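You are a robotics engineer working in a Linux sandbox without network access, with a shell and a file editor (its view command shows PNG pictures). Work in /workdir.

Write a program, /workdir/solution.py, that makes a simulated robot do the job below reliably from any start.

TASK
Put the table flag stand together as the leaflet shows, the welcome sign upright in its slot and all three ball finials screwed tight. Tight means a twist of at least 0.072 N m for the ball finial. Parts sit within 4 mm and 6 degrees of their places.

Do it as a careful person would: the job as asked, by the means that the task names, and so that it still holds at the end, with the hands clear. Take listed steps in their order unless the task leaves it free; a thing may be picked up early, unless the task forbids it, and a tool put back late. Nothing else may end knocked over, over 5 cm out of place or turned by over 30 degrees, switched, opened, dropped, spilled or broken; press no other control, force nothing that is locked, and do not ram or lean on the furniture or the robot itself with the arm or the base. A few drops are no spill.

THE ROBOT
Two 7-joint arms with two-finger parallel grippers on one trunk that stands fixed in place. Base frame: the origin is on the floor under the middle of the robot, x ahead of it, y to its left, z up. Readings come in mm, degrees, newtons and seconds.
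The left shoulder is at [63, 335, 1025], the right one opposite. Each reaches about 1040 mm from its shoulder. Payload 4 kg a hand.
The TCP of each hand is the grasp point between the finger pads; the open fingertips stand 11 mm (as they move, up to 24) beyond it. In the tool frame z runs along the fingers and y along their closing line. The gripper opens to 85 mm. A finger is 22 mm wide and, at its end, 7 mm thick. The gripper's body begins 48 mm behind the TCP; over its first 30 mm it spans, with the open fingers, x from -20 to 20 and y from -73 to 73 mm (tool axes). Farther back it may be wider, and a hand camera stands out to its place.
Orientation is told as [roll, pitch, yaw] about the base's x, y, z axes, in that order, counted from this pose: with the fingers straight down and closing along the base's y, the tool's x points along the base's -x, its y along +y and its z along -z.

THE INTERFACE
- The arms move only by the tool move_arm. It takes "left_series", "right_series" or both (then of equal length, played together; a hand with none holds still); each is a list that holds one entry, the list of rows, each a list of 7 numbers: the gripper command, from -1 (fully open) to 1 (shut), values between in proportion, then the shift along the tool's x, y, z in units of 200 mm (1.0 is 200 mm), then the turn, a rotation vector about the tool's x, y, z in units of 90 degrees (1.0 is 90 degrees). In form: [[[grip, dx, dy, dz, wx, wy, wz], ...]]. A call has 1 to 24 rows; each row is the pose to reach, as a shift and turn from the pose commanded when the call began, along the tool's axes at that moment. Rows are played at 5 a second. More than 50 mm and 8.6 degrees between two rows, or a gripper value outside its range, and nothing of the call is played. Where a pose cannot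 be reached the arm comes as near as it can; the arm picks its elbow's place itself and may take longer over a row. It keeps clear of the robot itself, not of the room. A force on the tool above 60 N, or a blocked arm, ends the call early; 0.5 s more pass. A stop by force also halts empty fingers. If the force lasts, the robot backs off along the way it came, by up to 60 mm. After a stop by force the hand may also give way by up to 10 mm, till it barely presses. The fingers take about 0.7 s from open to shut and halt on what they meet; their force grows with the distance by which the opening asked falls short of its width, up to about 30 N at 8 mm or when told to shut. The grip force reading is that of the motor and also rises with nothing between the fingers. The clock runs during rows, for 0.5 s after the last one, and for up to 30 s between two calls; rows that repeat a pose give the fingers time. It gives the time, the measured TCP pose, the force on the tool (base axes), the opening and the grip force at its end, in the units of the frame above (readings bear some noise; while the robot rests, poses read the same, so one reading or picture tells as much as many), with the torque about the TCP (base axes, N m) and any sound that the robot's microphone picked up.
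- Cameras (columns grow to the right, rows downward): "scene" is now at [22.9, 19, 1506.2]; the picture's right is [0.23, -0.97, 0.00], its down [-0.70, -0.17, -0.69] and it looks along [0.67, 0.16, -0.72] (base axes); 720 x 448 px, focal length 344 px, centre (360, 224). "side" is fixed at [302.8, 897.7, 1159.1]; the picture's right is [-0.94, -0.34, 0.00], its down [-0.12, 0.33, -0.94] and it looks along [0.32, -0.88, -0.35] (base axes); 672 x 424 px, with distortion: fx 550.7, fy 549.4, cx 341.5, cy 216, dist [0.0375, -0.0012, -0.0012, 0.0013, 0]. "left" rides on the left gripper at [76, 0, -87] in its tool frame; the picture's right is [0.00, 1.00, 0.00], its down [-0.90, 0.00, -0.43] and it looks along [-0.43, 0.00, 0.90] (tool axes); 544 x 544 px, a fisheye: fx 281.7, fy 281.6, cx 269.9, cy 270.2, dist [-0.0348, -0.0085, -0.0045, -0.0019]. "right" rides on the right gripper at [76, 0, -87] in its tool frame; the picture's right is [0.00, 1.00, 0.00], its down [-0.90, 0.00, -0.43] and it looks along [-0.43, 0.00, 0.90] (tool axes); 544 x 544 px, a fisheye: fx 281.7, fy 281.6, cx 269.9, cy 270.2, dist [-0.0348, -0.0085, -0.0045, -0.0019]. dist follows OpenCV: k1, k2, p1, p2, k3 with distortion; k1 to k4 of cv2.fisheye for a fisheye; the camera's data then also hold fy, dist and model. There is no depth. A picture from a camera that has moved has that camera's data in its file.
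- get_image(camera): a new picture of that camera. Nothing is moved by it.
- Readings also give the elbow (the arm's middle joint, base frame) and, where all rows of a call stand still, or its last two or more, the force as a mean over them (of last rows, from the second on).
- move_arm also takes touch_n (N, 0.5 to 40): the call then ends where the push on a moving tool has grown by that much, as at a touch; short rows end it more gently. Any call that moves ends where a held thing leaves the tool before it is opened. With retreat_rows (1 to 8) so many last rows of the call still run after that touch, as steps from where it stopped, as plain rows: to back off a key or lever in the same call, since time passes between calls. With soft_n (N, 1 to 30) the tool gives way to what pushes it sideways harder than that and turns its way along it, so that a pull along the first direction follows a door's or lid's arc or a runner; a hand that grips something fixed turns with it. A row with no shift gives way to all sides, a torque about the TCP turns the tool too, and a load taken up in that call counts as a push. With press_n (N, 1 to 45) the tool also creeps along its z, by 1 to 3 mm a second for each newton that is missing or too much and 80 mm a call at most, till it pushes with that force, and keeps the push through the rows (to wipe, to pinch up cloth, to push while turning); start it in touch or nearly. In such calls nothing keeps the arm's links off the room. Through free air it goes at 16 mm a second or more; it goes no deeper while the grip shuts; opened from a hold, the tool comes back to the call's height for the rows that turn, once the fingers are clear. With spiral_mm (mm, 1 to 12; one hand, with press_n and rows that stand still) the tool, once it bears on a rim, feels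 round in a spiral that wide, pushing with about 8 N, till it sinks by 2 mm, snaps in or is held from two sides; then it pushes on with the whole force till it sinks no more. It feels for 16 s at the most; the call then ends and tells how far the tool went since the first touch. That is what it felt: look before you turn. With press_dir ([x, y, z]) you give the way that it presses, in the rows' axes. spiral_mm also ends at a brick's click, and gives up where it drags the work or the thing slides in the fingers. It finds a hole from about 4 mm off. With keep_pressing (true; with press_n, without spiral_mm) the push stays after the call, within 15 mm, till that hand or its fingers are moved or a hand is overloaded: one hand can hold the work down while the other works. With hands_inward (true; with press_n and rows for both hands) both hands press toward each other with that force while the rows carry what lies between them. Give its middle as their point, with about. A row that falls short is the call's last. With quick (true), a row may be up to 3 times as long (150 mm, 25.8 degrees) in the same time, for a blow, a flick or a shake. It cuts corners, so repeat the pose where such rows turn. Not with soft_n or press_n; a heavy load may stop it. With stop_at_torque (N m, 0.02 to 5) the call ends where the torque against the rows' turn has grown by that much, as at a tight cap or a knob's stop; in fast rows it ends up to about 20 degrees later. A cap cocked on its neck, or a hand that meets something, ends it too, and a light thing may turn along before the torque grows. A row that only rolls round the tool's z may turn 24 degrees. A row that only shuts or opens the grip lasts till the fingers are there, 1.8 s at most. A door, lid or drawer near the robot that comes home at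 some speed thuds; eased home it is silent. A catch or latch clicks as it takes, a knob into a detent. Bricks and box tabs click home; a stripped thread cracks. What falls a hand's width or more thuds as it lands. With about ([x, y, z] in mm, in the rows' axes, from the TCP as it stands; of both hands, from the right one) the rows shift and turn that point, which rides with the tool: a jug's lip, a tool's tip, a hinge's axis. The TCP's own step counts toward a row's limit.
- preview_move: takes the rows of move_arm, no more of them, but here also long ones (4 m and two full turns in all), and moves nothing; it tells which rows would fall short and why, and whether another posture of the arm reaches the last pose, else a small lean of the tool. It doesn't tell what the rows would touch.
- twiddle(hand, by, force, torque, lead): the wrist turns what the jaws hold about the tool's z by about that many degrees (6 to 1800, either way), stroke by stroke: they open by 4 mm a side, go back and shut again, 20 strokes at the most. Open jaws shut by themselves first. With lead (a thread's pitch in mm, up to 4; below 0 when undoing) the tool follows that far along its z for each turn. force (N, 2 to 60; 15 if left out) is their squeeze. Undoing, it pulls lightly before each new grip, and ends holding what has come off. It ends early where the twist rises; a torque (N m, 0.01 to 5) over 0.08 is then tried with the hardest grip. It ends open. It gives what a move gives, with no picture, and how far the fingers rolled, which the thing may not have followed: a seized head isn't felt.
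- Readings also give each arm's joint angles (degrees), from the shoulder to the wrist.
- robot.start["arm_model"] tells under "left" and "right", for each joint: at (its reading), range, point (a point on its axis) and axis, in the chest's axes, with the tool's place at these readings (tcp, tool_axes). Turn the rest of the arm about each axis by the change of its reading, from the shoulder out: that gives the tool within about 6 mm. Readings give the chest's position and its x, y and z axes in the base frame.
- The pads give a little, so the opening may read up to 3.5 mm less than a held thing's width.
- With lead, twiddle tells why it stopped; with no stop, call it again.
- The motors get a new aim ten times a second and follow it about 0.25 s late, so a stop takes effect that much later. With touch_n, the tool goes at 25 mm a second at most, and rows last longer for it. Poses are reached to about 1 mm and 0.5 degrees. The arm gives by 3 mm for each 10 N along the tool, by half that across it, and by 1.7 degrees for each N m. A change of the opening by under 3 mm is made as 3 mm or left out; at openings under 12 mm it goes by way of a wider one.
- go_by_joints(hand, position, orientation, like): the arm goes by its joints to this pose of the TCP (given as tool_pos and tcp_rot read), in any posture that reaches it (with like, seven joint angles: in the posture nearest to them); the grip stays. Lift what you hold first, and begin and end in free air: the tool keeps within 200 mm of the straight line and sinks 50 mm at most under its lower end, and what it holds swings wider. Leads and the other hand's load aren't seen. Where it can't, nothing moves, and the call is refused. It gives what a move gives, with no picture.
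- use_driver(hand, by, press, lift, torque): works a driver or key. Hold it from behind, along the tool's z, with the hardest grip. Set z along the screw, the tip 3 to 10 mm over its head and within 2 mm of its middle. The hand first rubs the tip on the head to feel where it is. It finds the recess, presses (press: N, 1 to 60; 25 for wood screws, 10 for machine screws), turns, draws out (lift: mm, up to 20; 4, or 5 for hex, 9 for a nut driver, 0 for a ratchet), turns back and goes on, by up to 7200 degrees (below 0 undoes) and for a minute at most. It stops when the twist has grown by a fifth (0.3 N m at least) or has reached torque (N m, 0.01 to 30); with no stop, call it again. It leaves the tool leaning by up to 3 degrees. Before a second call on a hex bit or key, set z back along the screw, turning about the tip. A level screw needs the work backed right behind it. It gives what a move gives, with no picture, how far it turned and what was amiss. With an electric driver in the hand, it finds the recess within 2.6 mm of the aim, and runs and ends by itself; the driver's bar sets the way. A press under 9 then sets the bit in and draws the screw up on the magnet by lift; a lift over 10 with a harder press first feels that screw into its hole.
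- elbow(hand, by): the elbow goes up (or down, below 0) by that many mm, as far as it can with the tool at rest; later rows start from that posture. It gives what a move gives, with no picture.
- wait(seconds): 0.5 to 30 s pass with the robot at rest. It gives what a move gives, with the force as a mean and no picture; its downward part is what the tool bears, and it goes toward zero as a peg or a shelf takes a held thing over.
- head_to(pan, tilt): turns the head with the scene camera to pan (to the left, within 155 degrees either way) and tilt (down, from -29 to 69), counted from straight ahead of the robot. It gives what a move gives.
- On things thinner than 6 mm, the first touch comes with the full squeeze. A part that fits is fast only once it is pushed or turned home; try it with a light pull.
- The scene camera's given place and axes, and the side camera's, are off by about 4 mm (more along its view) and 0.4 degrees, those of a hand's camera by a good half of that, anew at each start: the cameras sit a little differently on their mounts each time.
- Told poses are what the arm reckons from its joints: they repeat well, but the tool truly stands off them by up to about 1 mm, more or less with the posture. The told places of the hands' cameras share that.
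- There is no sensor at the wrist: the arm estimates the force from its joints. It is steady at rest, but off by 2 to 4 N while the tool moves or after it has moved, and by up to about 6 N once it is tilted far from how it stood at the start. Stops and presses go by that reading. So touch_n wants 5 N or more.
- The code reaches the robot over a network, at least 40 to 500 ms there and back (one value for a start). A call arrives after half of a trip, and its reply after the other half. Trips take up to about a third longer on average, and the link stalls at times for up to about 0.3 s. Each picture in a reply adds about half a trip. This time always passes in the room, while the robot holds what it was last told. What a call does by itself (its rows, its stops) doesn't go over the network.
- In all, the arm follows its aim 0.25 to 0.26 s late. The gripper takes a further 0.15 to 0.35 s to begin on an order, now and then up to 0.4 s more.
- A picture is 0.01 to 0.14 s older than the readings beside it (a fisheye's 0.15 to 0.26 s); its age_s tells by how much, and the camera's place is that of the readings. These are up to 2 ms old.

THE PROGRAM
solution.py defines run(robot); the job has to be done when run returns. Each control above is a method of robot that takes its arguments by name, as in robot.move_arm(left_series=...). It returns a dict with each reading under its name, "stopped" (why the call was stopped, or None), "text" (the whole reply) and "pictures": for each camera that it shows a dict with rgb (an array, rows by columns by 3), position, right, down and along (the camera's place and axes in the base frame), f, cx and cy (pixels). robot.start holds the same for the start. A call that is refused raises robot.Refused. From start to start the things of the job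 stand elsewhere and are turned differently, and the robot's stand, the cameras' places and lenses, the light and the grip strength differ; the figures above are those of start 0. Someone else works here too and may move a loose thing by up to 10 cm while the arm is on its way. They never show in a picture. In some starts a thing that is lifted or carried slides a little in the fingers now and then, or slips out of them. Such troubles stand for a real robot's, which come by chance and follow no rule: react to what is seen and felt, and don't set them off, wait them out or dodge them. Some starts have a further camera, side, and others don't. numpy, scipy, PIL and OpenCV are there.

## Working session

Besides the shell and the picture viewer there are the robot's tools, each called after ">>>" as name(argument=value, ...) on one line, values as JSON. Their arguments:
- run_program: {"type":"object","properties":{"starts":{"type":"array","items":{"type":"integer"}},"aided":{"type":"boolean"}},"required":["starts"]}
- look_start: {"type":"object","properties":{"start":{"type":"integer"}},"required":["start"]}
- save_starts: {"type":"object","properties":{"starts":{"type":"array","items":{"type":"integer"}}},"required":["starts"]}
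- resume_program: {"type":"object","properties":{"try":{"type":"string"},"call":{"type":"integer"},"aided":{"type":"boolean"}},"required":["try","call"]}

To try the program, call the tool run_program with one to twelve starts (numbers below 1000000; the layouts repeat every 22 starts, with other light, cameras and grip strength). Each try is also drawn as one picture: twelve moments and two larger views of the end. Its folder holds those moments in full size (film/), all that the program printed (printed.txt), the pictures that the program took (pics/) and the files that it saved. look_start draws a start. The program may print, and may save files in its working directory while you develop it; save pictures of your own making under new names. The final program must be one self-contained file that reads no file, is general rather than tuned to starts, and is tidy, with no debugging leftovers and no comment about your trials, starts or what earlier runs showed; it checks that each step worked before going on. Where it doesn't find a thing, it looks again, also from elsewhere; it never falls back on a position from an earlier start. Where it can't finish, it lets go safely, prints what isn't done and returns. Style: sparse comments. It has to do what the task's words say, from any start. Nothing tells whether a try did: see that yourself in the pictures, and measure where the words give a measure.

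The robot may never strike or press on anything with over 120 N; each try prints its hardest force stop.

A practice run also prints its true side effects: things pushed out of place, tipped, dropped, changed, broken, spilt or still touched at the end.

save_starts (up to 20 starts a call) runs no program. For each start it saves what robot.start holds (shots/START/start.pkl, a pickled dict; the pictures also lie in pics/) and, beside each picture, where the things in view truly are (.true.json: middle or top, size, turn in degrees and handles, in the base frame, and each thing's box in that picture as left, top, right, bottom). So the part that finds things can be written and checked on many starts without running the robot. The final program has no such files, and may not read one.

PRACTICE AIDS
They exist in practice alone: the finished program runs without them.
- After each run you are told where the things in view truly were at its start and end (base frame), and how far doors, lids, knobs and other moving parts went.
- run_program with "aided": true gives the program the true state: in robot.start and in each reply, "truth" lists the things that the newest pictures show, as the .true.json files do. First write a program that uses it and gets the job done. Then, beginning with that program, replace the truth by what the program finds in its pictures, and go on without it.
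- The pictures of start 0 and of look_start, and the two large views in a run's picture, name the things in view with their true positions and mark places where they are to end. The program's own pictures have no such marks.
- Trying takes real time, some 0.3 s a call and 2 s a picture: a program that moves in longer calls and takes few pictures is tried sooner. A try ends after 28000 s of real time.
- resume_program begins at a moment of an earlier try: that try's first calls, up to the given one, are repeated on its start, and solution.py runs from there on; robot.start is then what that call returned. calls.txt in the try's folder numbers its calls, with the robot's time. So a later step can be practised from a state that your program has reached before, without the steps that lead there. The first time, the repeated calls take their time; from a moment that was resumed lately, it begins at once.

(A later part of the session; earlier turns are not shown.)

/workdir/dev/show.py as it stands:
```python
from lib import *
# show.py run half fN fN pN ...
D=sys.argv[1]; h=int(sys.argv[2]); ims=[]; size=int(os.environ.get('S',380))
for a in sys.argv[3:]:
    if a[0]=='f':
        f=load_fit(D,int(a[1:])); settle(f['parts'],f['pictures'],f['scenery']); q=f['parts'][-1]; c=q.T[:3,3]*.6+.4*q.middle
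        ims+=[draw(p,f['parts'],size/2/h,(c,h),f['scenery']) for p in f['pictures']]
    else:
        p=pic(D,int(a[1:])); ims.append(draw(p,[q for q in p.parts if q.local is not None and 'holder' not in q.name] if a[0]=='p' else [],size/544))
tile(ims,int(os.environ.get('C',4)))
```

```bash
cd /workdir/runs; wc -l 027_*/log.txt; awk '$1>=1250' 027_start9/log.txt | cut -c1-330 | head -120
```

```text
   239 027_start0/log.txt
   212 027_start12/log.txt
   478 027_start17/log.txt
    47 027_start21/log.txt
   170 027_start7/log.txt
   225 027_start9/log.txt
  1371 total
Could not put the sign in its slot: the welcome sign can't be placed as it is held
Could not put the sign in its slot: the welcome sign can't be placed as it is held
Could not put the sign in its slot: the welcome sign can't be placed as it is held
Could not put the sign in its slot: the welcome sign can't be placed as it is held
  1254  inspect f42 p129,130 short  9/18 18/34 d[-0.6 -0.9 -0.1] err [ 0.1 -0.7 -0.3] yaw -120/-36 tilt 1/0; pink f 97/138 83/116 d[-1.  -0.7 -0.2] err [-0.4 -0.8 -0.1] yaw -91/-91 tilt 178/178
  1277 examine red flag True p132 [ 641.1 -164.6  782. ] err [-0.9  0.4  1. ] yaw -90/-90 tilt 0/0
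  1277 missing ['ball finial']
  1277 pick red flag right w2 slew 0 lean 60 [ 641.1 -166.2  807. ]
  1296  close_in right open 1.2 off [-0.3  0.6  0.2] F [2.6, 0.1, -0.6] | f43 p133 red fl 121/177 d[-0.3 -0.  -0. ] err [-1.2  0.4  1. ] yaw -90/-90 tilt 0/0
  1299  fit_load f44 p134 red fl 21/27 d[ 0.5  0.2 -0.1] err [0.2 0.  0.5] yaw -87/-89 tilt 1/0
  1307  carry True lean 59
  1329  fit_load f45 p135,136,137 tall m 0/0 53/85 74/106 d[-1.4  0.3  0.2] err [ 0.   0.  -0.3] yaw -60/-4 tilt 0/0; red fl 16/29 33/40 144/179 d[-0.7 -0.4  0. ] err [-0.4  0.6 -0.1] yaw -92/-93 tilt 1/1
  1338  fit_load f46 p138,139 tall m 4/6 46/62 d[-0.3 -0.  -0.2] err [-0.2  0.  -0.5] yaw -60/-4 tilt 0/0; red fl 22/29 95/125 d[-1.   0.1  0.3] err [-0.8  0.1  0.9] yaw -91/-91 tilt 0/0
  1338  offset [0.6 1.1 0.4]
  1347  offset [0.7 1.3 1.3]
  1347  confirm f47 p140,141 tall m 17/31 40/56 d[-0.8  0.1 -0.2] err [-1.   0.2 -0.7] yaw -60/-4 tilt 0/0; red fl 73/136 137/174 d[-0.8  0.1  0.3] err [-1.2 -0.2  0.3] yaw -91/-91 tilt 1/1
  1378  inspect f48 p142,143 tall m 3/12 29/43 d[ 0.8 -0.6 -0. ] err [-0.3 -0.4 -0.7] yaw -60/-4 tilt 0/0; red fl 78/135 91/124 d[ 0.4 -0.8 -0.5] err [-0.8 -1.  -0.2] yaw -91/-91 tilt 2/1
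  1397 examine ball finial True p145 [519.1 187.  748.8] err [-0.9 -0.  -0.2] yaw -72/-72 tilt 86/88
  1397 missing ['ball finial']
  1397 pick ball finial left w18 slew 0 lean 26 [515.1 198.6 767.7]
  1415  close_in left open 17.5 off [-0.2  0.3 -0.3] F [0.1, 0.5, 0.4] | f49 p146 ball f 25/42 d[ 0.5 -0.2 -0. ] err [-0.4 -0.3 -0.2] yaw -72/-72 tilt 86/88
  1419  fit_load f50 p147 ball f 25/42 d[ 0.1  0.1 -0. ] err [ 0.3 -0.3  0.8] yaw -71/-56 tilt 88/88
  1433  carry True lean 62
  1445  fit_load f51 p148,149 short  51/62 4/8 d[ 0.5  0.8 -0. ] err [ 0.6  0.1 -0.3] yaw -120/-36 tilt 0/0; ball f 25/42 20/24 d[0.1 0.5 0.3] err [-0.4 -0.6  0.1] yaw 47/166 tilt 2/2
  1447  carry False lean 61
  1450  fit_load f52 p150,151 short  47/61 7/8 d[0.4 0.3 0.3] err [ 1.   0.4 -0.1] yaw -120/-36 tilt 0/0; ball f 24/42 18/24 d[0.3 0.3 0.2] err [-0.   0.3  0.4] yaw 112/164 tilt 0/1
  1450  offset [ 0.5 10.1  0.7]
  1457  fit_load f53 p152,153 short  42/61 0/1 d[-0.1 -0.5 -0. ] err [-0.1 -0.1 -0.1] yaw -120/-37 tilt 1/0; ball f 25/41 18/22 d[-0.1 -0.1 -0.1] err [ 0.5 -0.1 -0.1] yaw -58/161 tilt 1/0
  1457  offset [ 0.3 -0.4  0.7]
  1466  offset [ 0.5 -0.2  0.4]
  1466  confirm f54 p154,155 short  37/47 0/1 d[-0.1  0.4 -0.1] err [-0.2  0.3 -0.2] yaw -120/-36 tilt 1/0; ball f 30/42 36/47 d[ 0.4  0.7 -0.3] err [-0.4  0.5 -0. ] yaw -54/161 tilt 0/0
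  1479  inspect f55 p156 short  11/22 d[ 0.1 -0.1 -0. ] err [-0.1  0.2 -0.2] yaw -120/-36 tilt 1/0; pink f 99/126 d[ 0.7 -1.4  0.4] err [ 1.1 -0.5  1.1] yaw -90/-90 tilt 179/179; ball f 30/43 d[ 0.5 -0.6  0.4] err [ 0.1 -0.1  0.4] yaw -167/161 tilt 0/0
  1479  screwing_plan ('left', array([-10.2,  18. , 150. ]))
  1506  inspect f56 p157 short  46/55 d[-0.7  1.1 -0.3] err [-0.8  1.3 -0.5] yaw -120/-36 tilt 1/0; pink f 145/213 d[-0.3  1.2 -1.7] err [ 0.7  0.7 -0.5] yaw -90/-90 tilt 178/179; ball f 47/59 d[ 0.1  1.1 -0.9] err [ 0.2  1.  -0.5] yaw -150/161 tilt 0/0
  1512  close_in right open 11.5 off [0.3 0.4 0. ] F [-3.6, -5.2, -2.7] | f56 p157 short  46/55 d[-0.7  1.1 -0.3] err [-0.8  1.3 -0.5] yaw -120/-36 tilt 1/0; pink f 145/213 d[-0.3  1.2 -1.7] err [ 0.7  0.7 -0.5] yaw -90/-90 tilt 178/179; ball f 47/59 d[ 0.1  1.1 -0.9] err [ 0.2  1.  -0.5] yaw -150/161 tilt 0/0
  1514  inspect f57 p158 short  22/30 d[0.4 0.9 0. ] err [-0.4  1.2 -0.5] yaw -120/-37 tilt 0/0; pink f 189/270 d[-0.   0.7  0.4] err [-0.3  0.5 -0.2] yaw -90/-90 tilt 179/179; ball f 67/91 d[0.  1.  0.2] err [ 0.2 -0.  -0.3] yaw -20/161 tilt 0/0
  1525  inspect f58 p159,160 short  0/2 17/27 d[-0.4 -0.4  0.4] err [-0.8  0.7 -0.2] yaw -120/-37 tilt 1/0; pink f 26/52 184/271 d[-0.3 -0.6  0. ] err [ 0.3 -0.1 -0.2] yaw -91/-90 tilt 179/179; ball f 21/22 70/91 d[-0.8 -0.5 -0.1] err [-0.6 -0.5 -0.4] yaw -175/161 tilt 1/0
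  1531  close_in left open 17.5 off [-0.6  0.1 -0.1] F [0.7, -2.7, -0.7] | f58 p159,160 short  0/2 17/27 d[-0.4 -0.4  0.4] err [-0.8  0.7 -0.2] yaw -120/-37 tilt 1/0; pink f 26/52 184/271 d[-0.3 -0.6  0. ] err [ 0.3 -0.1 -0.2] yaw -91/-90 tilt 179/179; ball f 21/22 70/91 d[-0.8 -0.5 -0.1] err [-0.6 -0.5 -0.4] yaw -175/161 tilt 1
  1534  finial_height -2.59 f59 p161 ball f 26/33 d[ 0.1  0.5 -0. ] err [ 0.4  0.  -0.4] yaw -172/161 tilt 1/0
  1569  finial_height -3.78 f60 p162 ball f 23/31 d[-0.1 -0.2 -1.2] err [ 1.4  0.8 -0.6] yaw -171/71 tilt 1/1
  1605  finial_height -4.71 f61 p163 ball f 22/32 d[-0. -0. -1.] err [ 0.3  0.8 -0.6] yaw -171/-21 tilt 1/0
  1640  finial_height -5.87 f62 p164 ball f 24/36 d[-0.  -0.1 -1.3] err [ 0.3  0.7 -0.8] yaw -171/-111 tilt 1/0
  1676  finial_height -6.82 f63 p165 ball f 23/37 d[-0.1  0.  -1.3] err [ 0.2  0.7 -1.1] yaw -171/160 tilt 1/0
  1712  finial_height -6.51 f64 p166 ball f 8/36 d[-0.1 -0.7 -0.7] err [ 1.1  0.  -0.8] yaw -172/99 tilt 1/1
  1757  inspect f65 p167,168 tall m 5/13 29/36 d[ 0.  -0.3 -0.2] err [-0.2 -0.7 -0.9] yaw -60/-4 tilt 0/0; red fl 85/129 86/124 d[ 0.4 -0.3  0.1] err [-0.5 -1.3 -0.1] yaw -90/-90 tilt 1/2
Could not turn the red flag aside: the left arm finds no way there
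  1760 recover 
  1760 survey 
  1853 missing ['ball finial']
  1853  survey []
  1883  inspect f66 p181,182 tall m 5/13 22/41 d[ 0.6  0.  -0.3] err [-0.5 -0.  -1. ] yaw -60/-4 tilt 0/0; red fl 73/135 82/115 d[ 0.5 -0.4 -0.2] err [-0.7 -1.1 -0.1] yaw -90/-90 tilt 1/2
  1900  inspect f67 p183 tall m 68/87 d[ 1.2 -0.2  0.1] err [ 0.7 -0.3 -0.9] yaw -60/-4 tilt 1/0; red fl 178/222 d[ 1.9  0.1 -0.7] err [ 1.2 -1.  -0.8] yaw -90/-90 tilt 2/2
  1907  close_in left open 12.0 off [ 0.4 -0.4  0.1] F [1.8, -2.3, 1.7] | f67 p183 tall m 68/87 d[ 1.2 -0.2  0.1] err [ 0.7 -0.3 -0.9] yaw -60/-4 tilt 1/0; red fl 178/222 d[ 1.9  0.1 -0.7] err [ 1.2 -1.  -0.8] yaw -90/-90 tilt 2/2
  1908  inspect f68 p184 tall m 38/47 d[0.8 0.2 0.1] err [ 1.5 -0.1 -0.8] yaw -60/-4 tilt 1/0; red fl 240/317 d[-0.6  0.3 -0.1] err [ 0.7 -0.6 -0.9] yaw -90/-90 tilt 1/1
  1908 turn_mast left 40
  1913  inspect f69 p185 tall m 33/46 d[0.1 1.  0.1] err [ 1.5  0.9 -0.7] yaw -20/36 tilt 1/0; red fl 217/316 d[-0.1  1.5  0.3] err [ 1.   0.3 -1. ] yaw -50/-50 tilt 1/1
  1936  inspect f70 p186,187 tall m 3/15 18/32 d[-0.3 -1.6  0. ] err [ 0.2 -0.7 -0.7] yaw -20/36 tilt 1/0; red fl 90/137 96/127 d[-0.4 -1.2  0.3] err [ 0.6 -0.9 -0.7] yaw -50/-50 tilt 1/1
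  1950 examine ball finial True p189 [544.1 373.  749. ] err [ 0.1 -1.  -0. ] yaw 14/14 tilt 90/88
  1950 pick ball finial left w18 slew 0 lean 15 [534.8 369.9 767.9]
  1966  close_in left open 17.5 off [ 0.8  0.7 -0.8] F [-0.9, -1.0, 2.2] | f71 p190 ball f 29/41 d[ 0.6  0.2 -0. ] err [ 0.6 -0.8 -0. ] yaw 14/14 tilt 90/88
  1970  fit_load f72 p191 ball f 27/39 d[-0.6  0.3 -0.8] err [-0.3 -0.6 -0.6] yaw 15/-5 tilt 89/88
  1988  carry True lean 73
  1997  fit_load f73 p192,193 short  57/75 27/37 d[ 1.7 -0.9  1.3] err [-0.3 -0.3 -0.2] yaw -150/26 tilt 0/0; ball f 21/40 4/9 d[0.5 0.5 0. ] err [ 0.8 -0.1 -0.3] yaw 130/155 tilt 2/1
  1999  carry False lean 75
  2002  fit_load f74 p194,195 short  59/77 28/36 d[ 0.  -0.1  0.1] err [-0.2 -0.4 -0.1] yaw -150/26 tilt 0/0; ball f 21/40 6/9 d[ 0.2 -0.   0.2] err [ 0.5 -0.3  0.6] yaw 165/151 tilt 1/2
  2002  offset [ 0.7 10.3  0.9]
  2008  fit_load f75 p196,197 short  57/72 18/30 d[-0.  -1.1  0.3] err [ 0.7 -0.5  0.2] yaw -150/27 tilt 1/0; ball f 17/31 7/9 d[-0.7  0.3 -0.4] err [ 0.4 -0.3 -0.1] yaw 144/152 tilt 5/0
  2008  offset [ 2.1 -0.7  4.3]
  2012  carry False lean 80
  2015  fit_load f76 p198,199 short  36/80 13/36 d[-0.1  0.1 -0.1] err [  0.6  -0.4 -10.8] yaw -150/28 tilt 1/1; ball f 17/38 5/10 d[0.  0.2 0.4] err [ 0.6 -0.5  0.4] yaw 133/153 tilt 4/1
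  2015  offset [ 0.8 10.8  3.7]
  2016  carry False lean 84
  2021  fit_load f77 p200,201 short  42/85 16/36 d[-0.2  0.   0. ] err [ 0.4 -0.3 -9.8] yaw -150/28 tilt 1/1; ball f 18/37 9/12 d[ 0.1 -0.   0.3] err [ 1.  -0.3  0.6] yaw 141/152 tilt 4/1
  2023  carry False lean 88
  2026  fit_load f78 p202,203 short  47/91 19/35 d[-0.2 -0.3  0.1] err [ 0.1 -0.6 -9.8] yaw -150/27 tilt 1/1; ball f 16/36 6/11 d[-0.1 -0.2 -0.1] err [ 0.9 -0.7  0.6] yaw 160/152 tilt 4/1
  2026  offset [ 0.9 10.   4.2]
  2028  carry False lean 92
  2031  fit_load f79 p204,205 short  46/92 17/33 d[-1.2  0.9  4. ] err [-0.1  0.3 -4.8] yaw -150/28 tilt 1/2; ball f 15/32 6/8 d[ 0.   0.6 -0.1] err [1.2 0.2 0.2] yaw 146/153 tilt 13/2
  2031  offset [ 2.1  6.  13.2]
  2034  carry False lean 105
  2050  fit_load f80 p206,207,208 short  54/75 13/38 1/4 d[ 0.5 -0.3 -0.2] err [ 1.4 -0.  -9.9] yaw -150/33 tilt 1/2; ball f 11/34 7/13 12/19 d[-1.5  0.6 -0.9] err [ 1.2  0.5 -0.4] yaw 141/157 tilt 3/2
  2057  fit_load f81 p209,210 short  81/95 0/0 d[ 1.9 -1.1  0.2] err [ 2.2 -1.1  1.3] yaw -150/34 tilt 2/2; ball f 12/20 13/26 d[ 0.  -0.1 -0.6] err [ 0.7  0.2 -0.9] yaw 120/159 tilt 2/2
  2057  offset [ 3.6 -2.7  0.6]
  2060  carry False lean 107
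  2063  fit_load f82 p211,212 short  60/75 0/6 d[ 1.2 -0.9 -0.3] err [  2.4  -1.  -11. ] yaw -150/35 tilt 3/2; ball f 16/30 16/29 d[-0.5 -0.1 -0.3] err [ 0.9 -0.4 -0.8] yaw 148/160 tilt 3/2
  2063  offset [3.9 9.6 1.6]
  2070  fit_load f83 p213,214 short  81/97 0/0 d[ 0.8 -0.4  1.1] err [ 1.2 -0.4  1. ] yaw -150/38 tilt 3/3; ball f 13/21 19/25 d[-0.4  0.2 -0.3] err [ 0.8  0.1 -1.4] yaw 137/163 tilt 5/3
  2070  offset [ 2.7 -3.3  2.2]
Could not put a finial on: the ball finial doesn't go in
  2072 recover 
  2076  fit_load f84 p215 ball f 13/34 d[0.  0.2 0.3] err [ 0.5  0.8 -0.4] yaw 110/163 tilt 6/4
  2076 survey 
Could not put a finial on: the left arm finds no way back
  2076 recover 
  2085  fit_load f85 p216 ball f 14/35 d[ 0.3  0.1 -0. ] err [ 1.1  0.9 -0.7] yaw 103/163 tilt 7/4
  2085 survey 
Could not put a finial on: the left arm finds no way back
  2085 recover 
  2095  fit_load f86 p217 ball f 13/34 d[ 0.1  0.1 -0.1] err [ 1.  -0.  -0.3] yaw 89/163 tilt 7/3
  2095 survey 
Could not put a finial on: the left arm finds no way back
  2095 recover 
  2103   ! move_arm {'left hand out of reach, approached as far as the arm can': 'row 4 (row 4: the arm would  
  2104   ! move_arm {'heard': 'thud, thud'} 
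  2106   ! move_arm stopped in row 8 (left hand): touch (hand  
  2110   ! move_arm stopped in row 8 (left hand): touch (hand  
  2112 survey 
  2222 missing ['short mast', 'ball finial']
  2242 examine ball finial False p231 [ 666.  -114.9  752. ] err [  1.   -3.9 -12. ] yaw -86/8 tilt 87/97
  2288 examine short mast False p235 [737.5 -86.5 742.1] err [ 38.5 -48.5 -31.9] yaw 48/158 tilt 100/97
  2288 examine short mast False p235 [737.5 -86.5 742.1] err [ 38.5 -48.5 -31.9] yaw 48/158 tilt 100/97
  2288  survey ['short mast', 'ball finial']
  2288 survey 
cpu 113 pictures 235
```

```bash
cd /workdir/runs; grep -v -E "^ *[0-9]+  (fit_load|close_in|confirm|offset|carry|inspect)" 027_start17/log.txt | cut -c1-200 | head -230
```

```text
     0 survey 
    84 missing ['welcome sign', 'tall mast', 'short mast', 'short mast', 'pink flag', 'red flag', 'white flag', 'ball finial', 'ball finial', 'ball finial']
   112 examine welcome sign True p14 [635.   91.3 766.6] err [-0.  -0.7  0.6] yaw 88/-92 tilt 0/0
   131 examine white flag True p16 [ 754.1 -144.5  781.6] err [0.1 0.5 0.6] yaw 31/31 tilt 0/0
   131  survey []
   155 examine ball finial True p18 [804.9 136.  749.8] err [0.9 0.  0.8] yaw 15/15 tilt 87/88
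   155 set_aside ball finial
   155 pick ball finial left w18 slew 0 lean 27 [793.2 131.9 768.1]
   192  set_aside True
   212 examine ball finial True p22 [811.1  29.6 748.4] err [ 1.1 -0.4 -0.6] yaw -151/-153 tilt 86/88
   212 set_aside ball finial
   212 pick ball finial right w18 slew 0 lean 34 [809.7  28.5 766.9]
   243 REFUSED go_by_joints it found no way there; nothing moved
   243 REFUSED go_by_joints it found no way there; nothing moved
   252  set_aside True
   278 examine welcome sign True p26 [635.1  91.8 766.2] err [ 0.1 -0.2  0.2] yaw 88/-92 tilt 0/0
   278 pick welcome sign left w4 slew 0 lean 0 [635.   91.7 792.3]
   345   ! move_arm stopped in row 4 (left hand): touch 
   378 examine short mast True p37 [665.1 346.1 813.3] err [ 0.1  1.1 -2.7] yaw -130/32 tilt 1/0
   378 pick short mast left w12 slew 0 lean 44 [659.3 354.2 812.9]
   473 examine short mast True p48 [606.7 309.2 815.3] err [ 0.7  1.2 -0.7] yaw -146/32 tilt 0/0
   473 pick short mast left w12 slew 0 lean 45 [606.  319.2 814.7]
   573 examine tall mast True p63 [724.8 383.5 833.2] err [0.8 0.5 0.2] yaw -85/32 tilt 0/0
   573 missing ['welcome sign']
   573 survey 
   679 examine white flag False p77 [697.3  87.9 779.6] err [-56.7 232.9  -1.4] yaw 96/31 tilt 1/0
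   679  survey ['white flag']
   687 examine tall mast True p79 [724.7 382.5 832.4] err [ 0.7 -0.5 -0.6] yaw -107/32 tilt 1/0
   687 pick tall mast left w12 slew 0 lean 45 [716.  377.5 814.4]
   747 survey 
   841 missing ['white flag']
   867 examine white flag False p102 [698.5  80.2 784.3] err [-55.5 225.2   3.3] yaw 95/31 tilt 4/0
   867  survey ['white flag']
   867 survey 
   943 missing ['white flag']
   943  survey []
   963 examine white flag True p116 [ 754.1 -144.3  781.6] err [0.1 0.7 0.6] yaw 31/31 tilt 0/0
   963 pick white flag right w2 slew 0 lean 30 [ 736.8 -154.8  812.4]
Could not put the white flag on: the white flag can't be placed as it is held
  1050 recover 
  1053 survey 
  1138 examine red flag True p134 [ 696.1 -223.9  744.7] err [1.1 0.1 0.7] yaw -118/-118 tilt 88/90
  1138  survey ['ball finial']
Could not put the white flag on: the white flag can't be placed as it is held
  1138 recover 
  1142 survey 
  1181 missing ['ball finial']
  1181  survey []
  1232 examine pink flag True p143 [559.3 111.6 767.9] err [0.3 0.6 0.9] yaw 34/34 tilt 0/0
  1232 pick pink flag left w2 slew 0 lean 30 [559.8 112.2 798.7]
  1303   ! move_arm stopped in row 17 (left hand): touch 
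  1369 examine white flag False p158 [781.3 221.9 742.5] err [227.3 220.9 -24.5] yaw -97/-120 tilt 104/0
  1369 examine white flag False p158 [781.3 221.9 742.5] err [227.3 220.9 -24.5] yaw -97/-120 tilt 104/0
  1369 survey 
  1467 examine white flag False p172 [697.3 105.6 774.9] err [143.3 104.6   7.9] yaw -80/-120 tilt 25/0
  1467  survey ['white flag']
  1467 survey 
  1544 missing ['white flag']
  1569 examine white flag False p185 [697.  111.1 777.6] err [143.  110.1  10.6] yaw -85/-120 tilt 20/0
  1569  survey ['white flag']
  1569 survey 
  1645 missing ['white flag']
  1672 examine white flag False p199 [699.3  81.4 778. ] err [145.3  80.4  11. ] yaw 95/-120 tilt 1/0
  1672  survey ['white flag']
Could not put the white flag on: the white flag isn't to be found
  1672 recover 
  1672 survey 
  1743 missing ['white flag']
  1743  survey []
  1774 examine white flag True p212 [553.4   0.9 769.3] err [-0.6 -0.1  2.3] yaw -120/-120 tilt 0/0
  1774 pick white flag right w2 slew 0 lean 30 [555.7   4.9 800.1]
  1906 turn_mast left 29
  1952 examine red flag True p232 [ 694.9 -224.1  743.5] err [-0.1 -0.1 -0.5] yaw -118/-118 tilt 90/90
  1952 pick red flag right w55 slew 0 lean 5 [ 698.8 -216.8  761.2]
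  2052 examine ball finial True p244 [551.2 438.7 748.9] err [-0.8  0.7 -0.1] yaw 47/-37 tilt 91/88
  2052 missing ['welcome sign']
  2052 survey 
  2132  survey []
  2150 examine ball finial True p258 [ 551.4 -298.5  748.2] err [-0.6  0.5 -0.8] yaw -120/-93 tilt 89/88
  2150 pick ball finial right w18 slew 0 lean 29 [ 559.9 -288.6  768.9]
  2229  screwing_plan ('left', array([-10.7,  18. , 150. ]))
  2280  finial_height -2.54 f66 p272 ball f 23/40 d[-0.  -0.5  0.3] err [ 0.7 -0.  -0.6] yaw -143/-158 tilt 0/0
  2314  finial_height -3.25 f67 p273 ball f 29/40 d[ 0.   0.3 -0.7] err [-0.3  0.3 -0.3] yaw -143/110 tilt 0/1
  2348  finial_height -4.30 f68 p274 ball f 31/44 d[ 0.   0.1 -1.1] err [-0.3  0.4 -0.4] yaw -148/20 tilt 0/1
  2383  finial_height -5.50 f69 p275 ball f 30/41 d[-0.   0.  -1.3] err [-0.3  0.4 -0.6] yaw -147/-69 tilt 0/0
  2418  finial_height -6.59 f70 p276 ball f 26/40 d[-0.   0.  -1.2] err [ 0.7  0.5 -0.9] yaw -141/-160 tilt 0/0
  2453  finial_height -7.41 f71 p277 ball f 18/45 d[-0.1  0.1 -1.3] err [ 0.6  0.6 -1.2] yaw -143/134 tilt 0/0
  2487  finial_height -7.36 f72 p278 ball f 11/48 d[-0.   0.1 -1.3] err [-0.4  0.7 -2.4] yaw -139/11 tilt 0/1
  2552   ! move_arm stopped in row 4 (left hand): touch 
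  2554   ! move_arm stopped in row 4 (left hand): touch 
  2557   ! move_arm stopped in row 4 (left hand): touch 
  2559   ! move_arm stopped in row 4 (left hand): touch 
  2561   ! move_arm stopped in row 4 (left hand): touch 
  2564   ! move_arm stopped in row 4 (left hand): touch 
Could not turn the red flag aside: something is in the fingers' way
  2564 recover 
  2567 survey 
  2675  survey []
Could not turn the red flag aside: stopped in row 4 (right hand): the arm was blocked; the commanded pose is now the measured one
  2723 recover 
  2723 survey 
  2725   ! go_by_joints {'stops so far': 1} 
  2731   ! go_by_joints {'stops so far': 1} 
  2734   ! go_by_joints {'stops so far': 1} 
  2737   ! go_by_joints {'stops so far': 1} 
  2739   ! go_by_joints {'stops so far': 1} 
  2742   ! go_by_joints {'stops so far': 1} 
  2743   ! move_arm {'stops so far': 1} 
  2744   ! wait {'stops so far': 1} 
  2746   ! go_by_joints {'stops so far': 1} 
  2748   ! wait {'stops so far': 1} 
  2750   ! go_by_joints {'stops so far': 1} 
  2751   ! wait {'stops so far': 1} 
  2754   ! go_by_joints {'stops so far': 1} 
  2755   ! wait {'stops so far': 1} 
  2762   ! go_by_joints {'stops so far': 1} 
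  2763   ! wait {'stops so far': 1} 
  2766   ! go_by_joints {'stops so far': 1} 
  2768   ! go_by_joints {'stops so far': 1} 
  2769   ! wait {'stops so far': 1} 
  2778   ! go_by_joints {'stops so far': 1} 
  2781   ! go_by_joints {'stops so far': 1} 
  2783   ! move_arm {'stops so far': 1} 
  2784   ! wait {'stops so far': 1} 
  2787   ! go_by_joints {'stops so far': 1} 
  2788   ! wait {'stops so far': 1} 
  2791   ! go_by_joints {'stops so far': 1} 
  2792   ! wait {'stops so far': 1} 
  2795   ! go_by_joints {'stops so far': 1} 
  2796   ! wait {'stops so far': 1} 
  2807   ! go_by_joints {'stops so far': 1} 
  2808   ! wait {'stops so far': 1} 
  2810   ! go_by_joints {'stops so far': 1} 
  2812   ! wait {'stops so far': 1} 
  2812  survey []
  2820   ! go_by_joints {'stops so far': 1} 
  2822   ! move_arm {'stops so far': 1} 
  2828   ! go_by_joints {'stops so far': 1} 
  2829   ! wait {'stops so far': 1} 
  2834   ! go_by_joints {'stops so far': 1} 
  2835   ! wait {'stops so far': 1} 
  2843   ! go_by_joints {'stops so far': 1} 
  2845   ! move_arm {'stops so far': 1} 
  2848   ! go_by_joints {'stops so far': 1} 
  2851   ! go_by_joints {'stops so far': 1} 
  2856   ! go_by_joints {'stops so far': 1} 
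  2859   ! go_by_joints {'stops so far': 1} 
  2860   ! wait {'stops so far': 1} 
  2861   ! move_arm {'stops so far': 1} 
  2864   ! move_arm {'stops so far': 1} 
  2865   ! move_arm {'stops so far': 1} 
  2866   ! wait {'stops so far': 1} 
  2866 turn_mast right 42
  2870   ! move_arm {'stops so far': 1} 
  2871   ! wait {'stops so far': 1} 
  2872   ! move_arm {'stops so far': 1} 
  2876   ! move_arm {'stops so far': 1} 
  2877   ! go_by_joints {'stops so far': 1} 
  2881   ! go_by_joints {'stops so far': 1} 
  2885   ! go_by_joints {'stops so far': 1} 
  2887   ! go_by_joints {'stops so far': 1} 
  2890   ! go_by_joints {'stops so far': 1} 
  2891   ! wait {'stops so far': 1} 
  2896   ! go_by_joints {'stops so far': 1} 
  2901   ! go_by_joints {'stops so far': 1} 
  2902   ! wait {'stops so far': 1} 
  2904   ! go_by_joints {'stops so far': 1} 
  2906   ! go_by_joints {'stops so far': 1} 
  2908   ! go_by_joints {'stops so far': 1} 
  2909   ! go_by_joints {'stops so far': 1} 
  2910   ! wait {'stops so far': 1} 
  2912   ! go_by_joints {'stops so far': 1} 
  2916   ! go_by_joints {'stops so far': 1} 
  2921   ! go_by_joints {'stops so far': 1} 
  2922   ! go_by_joints {'stops so far': 1} 
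  2923   ! wait {'stops so far': 1} 
  2923 examine ball finial True p317 [523.6 221.7 749. ] err [ 0.6  0.7 -0. ] yaw 87/88 tilt 90/88
  2923 pick ball finial right w18 slew 0 lean 30 [524.  208.7 768.1]
  2928   ! go_by_joints {'stops so far': 1} 
  2929   ! move_arm {'stops so far': 1} 
  2931   ! go_by_joints {'stops so far': 1} 
  2934   ! go_by_joints {'stops so far': 1} 
  2935   ! wait {'stops so far': 1} 
  2936   ! move_arm {'stops so far': 1} 
  2939   ! move_arm {'stops so far': 1} 
  2940   ! move_arm {'stops so far': 1} 
  2942   ! move_arm {'stops so far': 1} 
  2943   ! wait {'stops so far': 1} 
  2946   ! go_by_joints {'stops so far': 1} 
  2948   ! go_by_joints {'stops so far': 1} 
  2953   ! go_by_joints {'stops so far': 1} 
  2954   ! go_by_joints {'stops so far': 1} 
  2955   ! wait {'stops so far': 1} 
  2959   ! go_by_joints {'stops so far': 1} 
  2960   ! wait {'stops so far': 1} 
  2962   ! move_arm {'stops so far': 1} 
  2963   ! wait {'stops so far': 1} 
  2964   ! wait {'stops so far': 1} 
  2966   ! move_arm {'stops so far': 1} 
  2967   ! move_arm {'stops so far': 1} 
  2968   ! wait {'stops so far': 1} 
  2969   ! wait {'stops so far': 1} 
  2971   ! move_arm {'stops so far': 1} 
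  2974   ! move_arm {'stops so far': 1} 
  2975   ! wait {'stops so far': 1} 
  2977   ! wait {'stops so far': 1} 
  2981   ! go_by_joints {'stops so far': 1} 
  2986   ! go_by_joints {'stops so far': 1} 
  2988   ! go_by_joints {'stops so far': 1} 
  2989   ! wait {'stops so far': 1} 
  2989  screwing_plan ('left', array([-24.1,  32. , 120. ]))
  2993   ! go_by_joints {'stops so far': 1} 
  2995   ! move_arm {'stops so far': 1} 
  2997   ! go_by_joints {'stops so far': 1} 
  3002   ! go_by_joints {'stops so far': 1} 
  3005   ! go_by_joints {'stops so far': 1} 
  3007   ! go_by_joints {'stops so far': 1} 
  3008   ! wait {'stops so far': 1} 
  3010   ! move_arm {'stops so far': 1} 
  3013   ! move_arm {'stops so far': 1} 
  3014   ! move_arm {'stops so far': 1} 
  3015   ! wait {'stops so far': 1} 
  3017   ! move_arm {'stops so far': 1} 
  3023   ! go_by_joints {'stops so far': 1} 
  3024   ! wait {'stops so far': 1} 
  3026   ! wait {'stops so far': 1} 
  3028   ! move_arm {'stops so far': 1} 
  3029   ! move_arm stopped in row 5 (left hand): touch 
  3030   ! move_arm {'stops so far': 1} 
  3032   ! move_arm stopped in row 4 (left hand): touch 
```

```bash
cd /workdir/runs; grep -v "stops so far" 027_start17/log.txt | awk '$1>=2480 || /Could/' | cut -c1-260 | head -70; echo; grep -v "stops so far" 027_start17/log.txt | awk '$1>=960 && $1<=1060' | cut -c1-300; ls 027_start17 | grep -v -E '^[pf][0-9]'
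```

```text
Could not put the white flag on: the white flag can't be placed as it is held
Could not put the white flag on: the white flag can't be placed as it is held
Could not put the white flag on: the white flag isn't to be found
  2487  finial_height -7.36 f72 p278 ball f 11/48 d[-0.   0.1 -1.3] err [-0.4  0.7 -2.4] yaw -139/11 tilt 0/1
  2532  inspect f73 p279,280 tall m 8/18 24/47 d[-0.1 -0.6 -0.1] err [ 0.7 -1.2 -0.2] yaw -144/-4 tilt 1/0; red fl 59/127 111/150 d[0.4 0.6 0.1] err [ 0.9  0.4 -0.2] yaw -84/-84 tilt 178/1
  2549  inspect f74 p281 tall m 54/91 d[1.2 0.8 0. ] err [ 1.9 -0.4 -0.2] yaw -144/-4 tilt 0/0; red fl 154/219 d[ 1.2 -0.4 -0.2] err [ 2.   0.1 -0.4] yaw -84/-84 tilt 179/1
  2552   ! move_arm stopped in row 4 (left hand): touch 
  2554   ! move_arm stopped in row 4 (left hand): touch 
  2557   ! move_arm stopped in row 4 (left hand): touch 
  2559   ! move_arm stopped in row 4 (left hand): touch 
  2561   ! move_arm stopped in row 4 (left hand): touch 
  2564   ! move_arm stopped in row 4 (left hand): touch 
Could not turn the red flag aside: something is in the fingers' way
  2564 recover 
  2567 survey 
  2675  survey []
  2698  inspect f75 p294,295 tall m 8/20 24/34 d[-0.2 -0.1 -0.1] err [ 1.2  1.6 -0.4] yaw -145/-8 tilt 0/0; red fl 53/136 83/124 d[-2.1 -1.1  0.2] err [ 1.   0.2 -0.2] yaw -87/-87 tilt 179/1
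  2721  inspect f76 p296 tall m 20/52 d[-1.4 -0.7  0.4] err [-1.2  0.9  0. ] yaw -145/-8 tilt 0/0; red fl 131/170 d[-0.8 -0.3  0.1] err [ 0.2 -0.1 -0.2] yaw -87/-87 tilt 178/1
Could not turn the red flag aside: stopped in row 4 (right hand): the arm was blocked; the commanded pose is now the measured one
  2723 recover 
  2723 survey 
  2812  survey []
  2835  inspect f77 p309,310 tall m 8/30 10/47 d[1.4 0.4 0.1] err [0.5 0.1 0.5] yaw -145/-8 tilt 1/0; red fl 94/138 75/123 d[-0.1  1.3 -0.6] err [ 0.5 -0.2 -0.6] yaw -87/-87 tilt 177/1
  2860  inspect f78 p311 tall m 69/92 d[-1.   0.1 -0.8] err [-0.5  0.2 -0.4] yaw -145/-8 tilt 0/0; red fl 210/249 d[-0.1 -0.   0.2] err [ 0.4 -0.2 -0.4] yaw -87/-87 tilt 178/1
  2865  close_in right open 11.6 off [-0.8  0.8  0.8] F [0.9, 0.7, 4.8] | f78 p311 tall m 69/92 d[-1.   0.1 -0.8] err [-0.5  0.2 -0.4] yaw -145/-8 tilt 0/0; red fl 210/249 d[-0.1 -0.   0.2] err [ 0.4 -0.2 -0.4] yaw -87/-87 tilt 178/1
  2866  inspect f79 p312 tall m 39/70 d[ 1.1  0.9 -0.2] err [ 0.6  0.2 -0.6] yaw -145/-9 tilt 1/0; red fl 282/362 d[-0.1  1.4  0.3] err [ 0.3  0.1 -0.1] yaw -87/-88 tilt 179/1
  2866 turn_mast right 42
  2871  inspect f80 p313 tall m 40/71 d[-0.7  1.6  0.1] err [ 0.9  1.8 -0.4] yaw -102/34 tilt 1/0; red fl 251/362 d[-1.5  1.5  0.2] err [-0.5  0.1 -0.1] yaw -45/-45 tilt 179/1
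  2902  inspect f81 p314,315 tall m 5/17 34/58 d[-0.1 -0.6 -0.1] err [ 0.8  1.2 -0.6] yaw -102/34 tilt 0/0; red fl 55/126 104/166 d[ 1.7  0.3 -0.1] err [ 1.1  1.4 -0.2] yaw -45/-45 tilt 179/2
  2923 examine ball finial True p317 [523.6 221.7 749. ] err [ 0.6  0.7 -0. ] yaw 87/88 tilt 90/88
  2923 pick ball finial right w18 slew 0 lean 30 [524.  208.7 768.1]
  2940  close_in right open 17.2 off [-0.3 -0.6  0.2] F [0.4, -1.4, 2.4] | f82 p318 ball f 32/43 d[-1.   0.6  0. ] err [-0.4  1.3 -0. ] yaw 87/88 tilt 90/88
  2943  fit_load f83 p319 ball f 24/39 d[-0.5  0.1 -0.2] err [ 0.1  1.5 -0.3] yaw 86/69 tilt 89/88
  2954  carry True lean 60
  2960  fit_load f84 p320,321 short  40/52 11/16 d[-0.   1.5 -0. ] err [ 0.2  0.7 -1.5] yaw -41/132 tilt 0/0; ball f 20/34 3/17 d[-0.3  0.5  0.3] err [-0.1  0.8 -0.7] yaw 108/-155 tilt 2/2
  2962  carry False lean 60
  2964  fit_load f85 p322,323 short  41/52 12/16 d[0.2 0.2 0.2] err [ 0.5  1.  -1.3] yaw -41/132 tilt 0/0; ball f 22/33 4/16 d[-0.   0.4  0.2] err [ 0.1  0.6 -0.1] yaw -4/-157 tilt 1/2
  2964  offset [0.6 9.8 0.8]
  2969  fit_load f86 p324,325 short  37/52 11/16 d[-0.   0.3 -0.2] err [-0.6  1.3 -1.5] yaw -41/131 tilt 0/0; ball f 26/36 1/11 d[-0.2  0.6  0.2] err [-0.2  1.6 -0.6] yaw -151/-159 tilt 1/0
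  2969  offset [0.4 0.5 1. ]
  2977  offset [0.3 0.3 0.3]
  2977  confirm f87 p326,327 short  30/40 9/16 d[ 0.2 -0.5 -0.3] err [-0.4  0.8 -1.7] yaw -41/131 tilt 0/0; ball f 34/43 12/31 d[ 0.5 -0.4  0.2] err [-0.6  0.8 -0.9] yaw -13/-160 tilt 0/0
  2989  inspect f88 p328 short  9/18 d[ 0.1  0.1 -0.1] err [-0.3  0.9 -1.8] yaw -41/131 tilt 1/0; white  24/40 d[ 0.2 -0.9  1.1] err [-0.1  0.5  0.6] yaw -85/-85 tilt 0/1; ball f 31/44 d[-0.1 -1.2  1.1] err [-0.7 -0.4  0.2] yaw 106/-160 tilt 1/0
  2989  screwing_plan ('left', array([-24.1,  32. , 120. ]))
  3008  inspect f89 p329 short  37/44 d[ 0.4 -0.3 -0.2] err [ 0.1  0.6 -2. ] yaw -41/131 tilt 0/0; white  100/257 d[-1.6  0.2  0.1] err [-1.7  0.7  0.7] yaw -87/-85 tilt 1/1; ball f 47/65 d[-1.1  0.3 -0.6] err [-1.9 -0.1 -0.4] yaw 5/-160 tilt 1/0
  3014  close_in right open 11.6 off [0.2 0.1 0.8] F [0.6, -0.6, 4.4] | f89 p329 short  37/44 d[ 0.4 -0.3 -0.2] err [ 0.1  0.6 -2. ] yaw -41/131 tilt 0/0; white  100/257 d[-1.6  0.2  0.1] err [-1.7  0.7  0.7] yaw -87/-85 tilt 1/1; ball f 47/65 d[-1.1  0.3 -0.6
  3015  inspect f90 p330 short  7/18 d[-0.2  0.8 -0.7] err [-0.1  1.4 -2.7] yaw -41/131 tilt 1/0; white  93/357 d[-0.2  5.7 -3.8] err [-1.9  5.5 -3.2] yaw -85/-85 tilt 3/2; ball f 21/98 d[-0.2  0.1 -9.6] err [ -2.1  -0.  -10. ] yaw 24/-160 tilt 1/0
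  3026  inspect f91 p331,332 short  0/0 0/0 d[ 0.  -0.  -3.9] err [-0.1  1.4 -6.6] yaw -43/131 tilt 1/0; white  0/0 0/0 d[ -1.1  20.4 -27.8] err [ -2.   25.9 -30.9] yaw -86/-86 tilt 3/2; ball f 0/0 0/0 d[  0.4   1.1 -39.7] err [ -1.7   1.1 -49.8] yaw 57/-160 t
  3029   ! move_arm stopped in row 5 (left hand): touch 
  3032   ! move_arm stopped in row 4 (left hand): touch 
  3034   ! move_arm stopped in row 4 (left hand): touch 
Could not screw a finial tight: something is in the fingers' way
  3034 recover 
  3041 survey 
  3133  survey []
  3153  inspect f92 p345 short  3/146 d[-0.2 -0.1 -8.6] err [  1.    2.  -15.5] yaw -49/131 tilt 1/0; white  0/0 d[ -0.3  10.5 -30.2] err [-13.   34.1 -61.5] yaw -85/-67 tilt 2/1; ball f 0/0 d[  1.1   0.1 -45.3] err [  0.7   2.  -95.4] yaw 75/-160 tilt 5/0
Could not screw a finial tight: there is no way to turn the finial
  3153 recover 
  3153 survey 
  3260  survey ['ball finial', 'flag holder']
  3277  inspect f93 p358 short  8/150 d[ -0.2  -2.8 -27.4] err [  0.7  -0.9 -42.2] yaw -72/131 tilt 1/0; white  0/0 d[ -0.1  -2.3 -28.7] err [-13.1  31.6 -89.5] yaw -85/-67 tilt 12/1; ball f 0/0 d[  0.1  -2.3 -42.1] err [   0.9   -0.4 -136.7] yaw 90/-160 tilt 
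Could not screw a finial tight: there is no way to turn the finial
  3277 recover 
  3277 survey 
  3353 missing ['ball finial']
  3353  survey []
cpu 176 pictures 370

   963 examine white flag True p116 [ 754.1 -144.3  781.6] err [0.1 0.7 0.6] yaw 31/31 tilt 0/0
   963 pick white flag right w2 slew 0 lean 30 [ 736.8 -154.8  812.4]
   983  close_in right open 1.3 off [-0.5  0.3  0.1] F [1.2, -1.8, 2.6] | f27 p117 white  47/89 d[-0.7 -0.  -0. ] err [-0.7  0.7  0.5] yaw 31/31 tilt 0/0
   986  fit_load f28 p118 white  29/47 d[0.4 0.3 0.1] err [ 1.3  0.2 -2.5] yaw 30/32 tilt 2/4
   996  carry True lean 28
  1033  fit_load f29 p119,120,121 short  35/53 33/45 76/99 d[ 0.1 -0.5  0.5] err [ 0.6  0.8 -1.9] yaw -70/103 tilt 0/0; white  9/46 50/127 10/46 d[-0.7  0.3  1.8] err [-0.1 -0.5 -0.9] yaw -9/-7 tilt 1/2
  1041  fit_load f30 p122,123 short  29/36 30/39 d[-0.3  0.  -0.3] err [ 0.3 -0.1 -2.2] yaw -70/102 tilt 0/0; white  21/45 8/42 d[-1.3  0.3 -0.4] err [-0.4  0.2 -1.3] yaw -9/-8 tilt 4/1
  1041  offset [2.4 3.6 4.5]
  1047  carry False lean 31
  1050  fit_load f31 p124,125 short  39/56 85/97 d[ 1.5 -0.3 -0.4] err [ 1.7  0.6 -2.6] yaw -70/102 tilt 1/0; white  12/48 10/52 d[ 0.2 -2.1  0.1] err [-0.5 -2.3 -1.6] yaw -14/-8 tilt 8/5
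  1050  offset [ 1.3 65.5  8.9]
  1050 recover 
  1053  fit_load f32 p126 white  14/48 d[-0.   0.1  0.1] err [-1.1 -2.2 -0.6] yaw -13/-8 tilt 8/5
  1053 survey 
calls.txt
film
film.png
log.txt
pics
printed.txt
solution.py
```

```bash
cd /workdir/runs; grep -v "stops so far" 027_start12/log.txt | grep -v -E "^ *[0-9]+  (fit_load|close_in|confirm|carry|inspect)" | cut -c1-170 | head -110
```

```text
     0 survey 
    86 missing ['welcome sign', 'tall mast', 'short mast', 'short mast', 'pink flag', 'red flag', 'white flag', 'ball finial', 'ball finial', 'ball finial']
   108 examine white flag True p14 [ 756.8 -215.9  783.1] err [ 0.8 -0.9  2.1] yaw 0/0 tilt 0/0
   108  survey []
   130 examine welcome sign True p16 [589.2 -32.2 766.7] err [-0.8 -0.2  0.7] yaw 78/-102 tilt 1/0
   130 pick welcome sign right w4 slew 0 lean 30 [587.9 -40.9 794.4]
   193  offset [ 0.8 16.6  0.3]
   198  offset [ 0.9 -0.5  0.7]
   206  offset [ 0.5 -0.4  0.3]
   228 examine short mast True p29 [633.7 200.2 814.4] err [-0.3 -0.8 -1.6] yaw -2/29 tilt 0/0
   228 pick short mast left w12 slew 0 lean 45 [633.4 190.3 813.9]
   270  offset [ 0.6 28.8  1. ]
   276  offset [ 0.9 -0.7  1.3]
   284  offset [ 0.5 -0.8  0.3]
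   308 examine short mast True p41 [695.1 234.2 815.8] err [ 0.1 -0.8 -0.2] yaw -117/29 tilt 0/0
   308 pick short mast right w12 slew 0 lean 45 [693.  224.5 815.2]
   334 REFUSED go_by_joints it found no way there; nothing moved
   334 REFUSED go_by_joints it found no way there; nothing moved
   360  offset [0.2 0.  0.2]
   368  offset [ 0.2 -0.5  0.1]
   389 examine tall mast True p51 [755.9 268.6 833.6] err [-0.1 -0.4  0.6] yaw 89/29 tilt 0/0
   389 missing ['welcome sign']
   389 survey 
   471  survey []
   494 examine tall mast True p65 [755.7 268.9 832.3] err [-0.3 -0.1 -0.7] yaw 10/29 tilt 0/0
   494 pick tall mast left w12 slew 0 lean 45 [746.4 272.3 814.2]
   541  offset [ 0.5 -0.8  0.1]
   549  offset [ 0.3 -0.4  0.2]
   574 examine white flag True p75 [ 756.1 -215.4  781.7] err [ 0.1 -0.4  0.7] yaw 0/0 tilt 0/0
   574 pick white flag right w2 slew 0 lean 30 [ 735.8 -215.6  812.5]
   607 REFUSED go_by_joints it found no way there; nothing moved
   607 REFUSED go_by_joints it found no way there; nothing moved
   647  offset [ 0.3 70.7  0.3]
   656  offset [0.8 0.9 0.2]
   664  offset [0.7 0.9 0.7]
   720 turn_mast left 15
   765 examine pink flag True p95 [ 716.  -293.4  767. ] err [-0.  -0.4 -0. ] yaw 3/3 tilt 0/0
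   765 missing ['welcome sign']
   765 survey 
   869  survey []
   888 examine pink flag True p109 [ 717.1 -293.9  767.9] err [ 1.1 -0.9  0.9] yaw 3/3 tilt 0/0
   888 pick pink flag right w2 slew 0 lean 15 [ 700.5 -294.8  800.3]
   950  offset [1.1 0.8 0.4]
   958  offset [1.1 0.9 1.5]
Could not turn the pink flag: the left arm finds no way back
   958 recover 
   958 survey 
  1055  survey []
  1106 examine red flag True p134 [ 590.8 -128.   743.6] err [-0.2 -1.  -0.4] yaw 9/9 tilt 90/90
  1106 pick red flag right w14 slew 0 lean 15 [ 552.  -146.3  768.4]
  1165  offset [ 0.4 70.   0.2]
  1174  offset [0.6 0.5 1. ]
  1181  offset [0.6 0.4 1.3]
  1217 examine ball finial True p149 [549.8 240.5 749.1] err [-0.2  0.5  0.1] yaw 43/43 tilt 87/88
  1217 pick ball finial left w18 slew 0 lean 27 [540.8 231.9 767.4]
  1238 REFUSED go_by_joints it found no way there; nothing moved
  1264  offset [0.4 1.1 1.2]
  1270  offset [0.5 1.9 0.3]
  1274  offset [0.7 2.9 1.9]
  1285  offset [0.7 1.7 1.4]
  1289  offset [1.  0.9 0.2]
  1299  offset [1.  4.1 0.7]
Could not put a finial on: the ball finial doesn't go in
  1299 recover 
  1303 survey 
  1303 REFUSED go_by_joints it found no way there; nothing moved
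  1303 REFUSED go_by_joints it found no way there; nothing moved
  1303 REFUSED go_by_joints it found no way there; nothing moved
  1303 REFUSED go_by_joints it found no way there; nothing moved
  1349 missing ['short mast', 'pink flag']
  1373   ! go_by_joints {'heard': 'thud'} 
  1378 examine short mast False p178 [702.7 592.9 743.7] err [110.7 308.9  -4.3] yaw 113/-14 tilt 95/91
  1387 examine pink flag False p180 [582.9 575.8 737. ] err [-52.1 268.8  -7. ] yaw 160/-15 tilt 80/90
  1387  survey ['short mast', 'pink flag']
  1404 REFUSED go_by_joints it found no way there; nothing moved
  1422   ! move_arm {'heard': 'thud'} 
  1424   ! move_arm {'heard': 'thud'} 
  1424 survey 
  1517 missing ['short mast', 'pink flag', 'ball finial']
  1517  survey []
  1538 examine short mast True p194 [584.8 257.1 746.4] err [ -7.2 -26.9  -1.6] yaw -109/-14 tilt 98/91
  1538 pick short mast left w12 slew 0 lean 38 [584.4 255.4 766.5]
Could not set a mast: the fingers closed to 18 mm
  1560 recover 
  1564 survey 
  1647  survey ['ball finial']
  1694 examine short mast True p211 [586.6 259.2 744.9] err [ -6.4 -24.8  -3.1] yaw 42/-14 tilt 91/91
  1694 examine short mast True p211 [586.6 259.2 744.9] err [ -6.4 -24.8  -3.1] yaw 42/-14 tilt 91/91
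  1694 missing ['ball finial']
  1694 pick short mast right w12 slew 0 lean 31 [587.  262.4 767.2]
Could not set a mast: the right arm fell short
  1735 recover 
  1742 survey 
  1824 missing ['short mast', 'pink flag', 'ball finial']
  1824  survey []
  1843 examine short mast False p229 [ 797.7 -115.7  749.5] err [ 43.7  -8.7 -12.5] yaw 172/74 tilt 99/75
  1843 survey 
  1929  survey []
  1947 examine short mast True p243 [ 751.5 -106.7  752.3] err [-2.5  0.3 -9.7] yaw -169/74 tilt 95/75
Could not set a mast: there is no grasp for the short mast
  1947 recover 
  1947 survey 
  2027  survey []
  2063 examine short mast False p259 [ 767.7 -105.6  744.4] err [ 13.7   1.4 -17.6] yaw 131/74 tilt 96/75
  2063 examine short mast False p259 [ 767.7 -105.6  744.4] err [ 13.7   1.4 -17.6] yaw 131/74 tilt 96/75
  2063 survey 
  2138  survey []
  2204 examine short mast False p277 [ 770.1 -116.7  742.6] err [ 16.1  -9.7 -19.4] yaw 93/74 tilt 89/75
  2204 examine short mast False p277 [ 770.1 -116.7  742.6] err [ 16.1  -9.7 -19.4] yaw 93/74 tilt 89/75
  2204 examine short mast False p277 [ 770.1 -116.7  742.6] err [ 16.1  -9.7 -19.4] yaw 93/74 tilt 89/75
```

```bash
cd /workdir/runs; head -5 027_start0/calls.txt | cut -c1-400; grep -c . 027_start0/calls.txt; grep -n -i "refus" 027_start*/calls.txt | cut -c1-330 | head -20; grep -c REFUSED 027_*/log.txt; grep -h "left the tool\|thud" 02[4-7]*/log.txt 02[1-7]*/printed.txt | cut -c1-150 | head
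```

```text
1 6.8 s go_by_joints
2 15.9 s go_by_joints
3 17.1 s wait
4 17.2 s get_image
5 20.7 s go_by_joints
1607
027_start0/log.txt:16
027_start12/log.txt:10
027_start17/log.txt:2
027_start21/log.txt:0
027_start7/log.txt:13
027_start9/log.txt:0
  1373   ! go_by_joints {'heard': 'thud'} 
  1422   ! move_arm {'heard': 'thud'} 
  1424   ! move_arm {'heard': 'thud'} 
  2104   ! move_arm {'heard': 'thud, thud'} 
w 0 0 touch False dz 2.6 open 0.0 1.6 [0.1, -1.5, 8.9] stopped in row 3 (right hand): the held thing left the tool; the commanded pose is now the meas
w 0 45 touch True dz 17.0 open 0.0 0.0 [-3.0, -0.3, 7.5] stopped in row 3 (right hand): the held thing left the tool; the commanded pose is now the me
```

```bash
cd /workdir/dev; S=400 C=4 python show.py 027_start17 200 p281 p296 r329 p330 r331 r332 p119 p121
```

```text
(no output)
```

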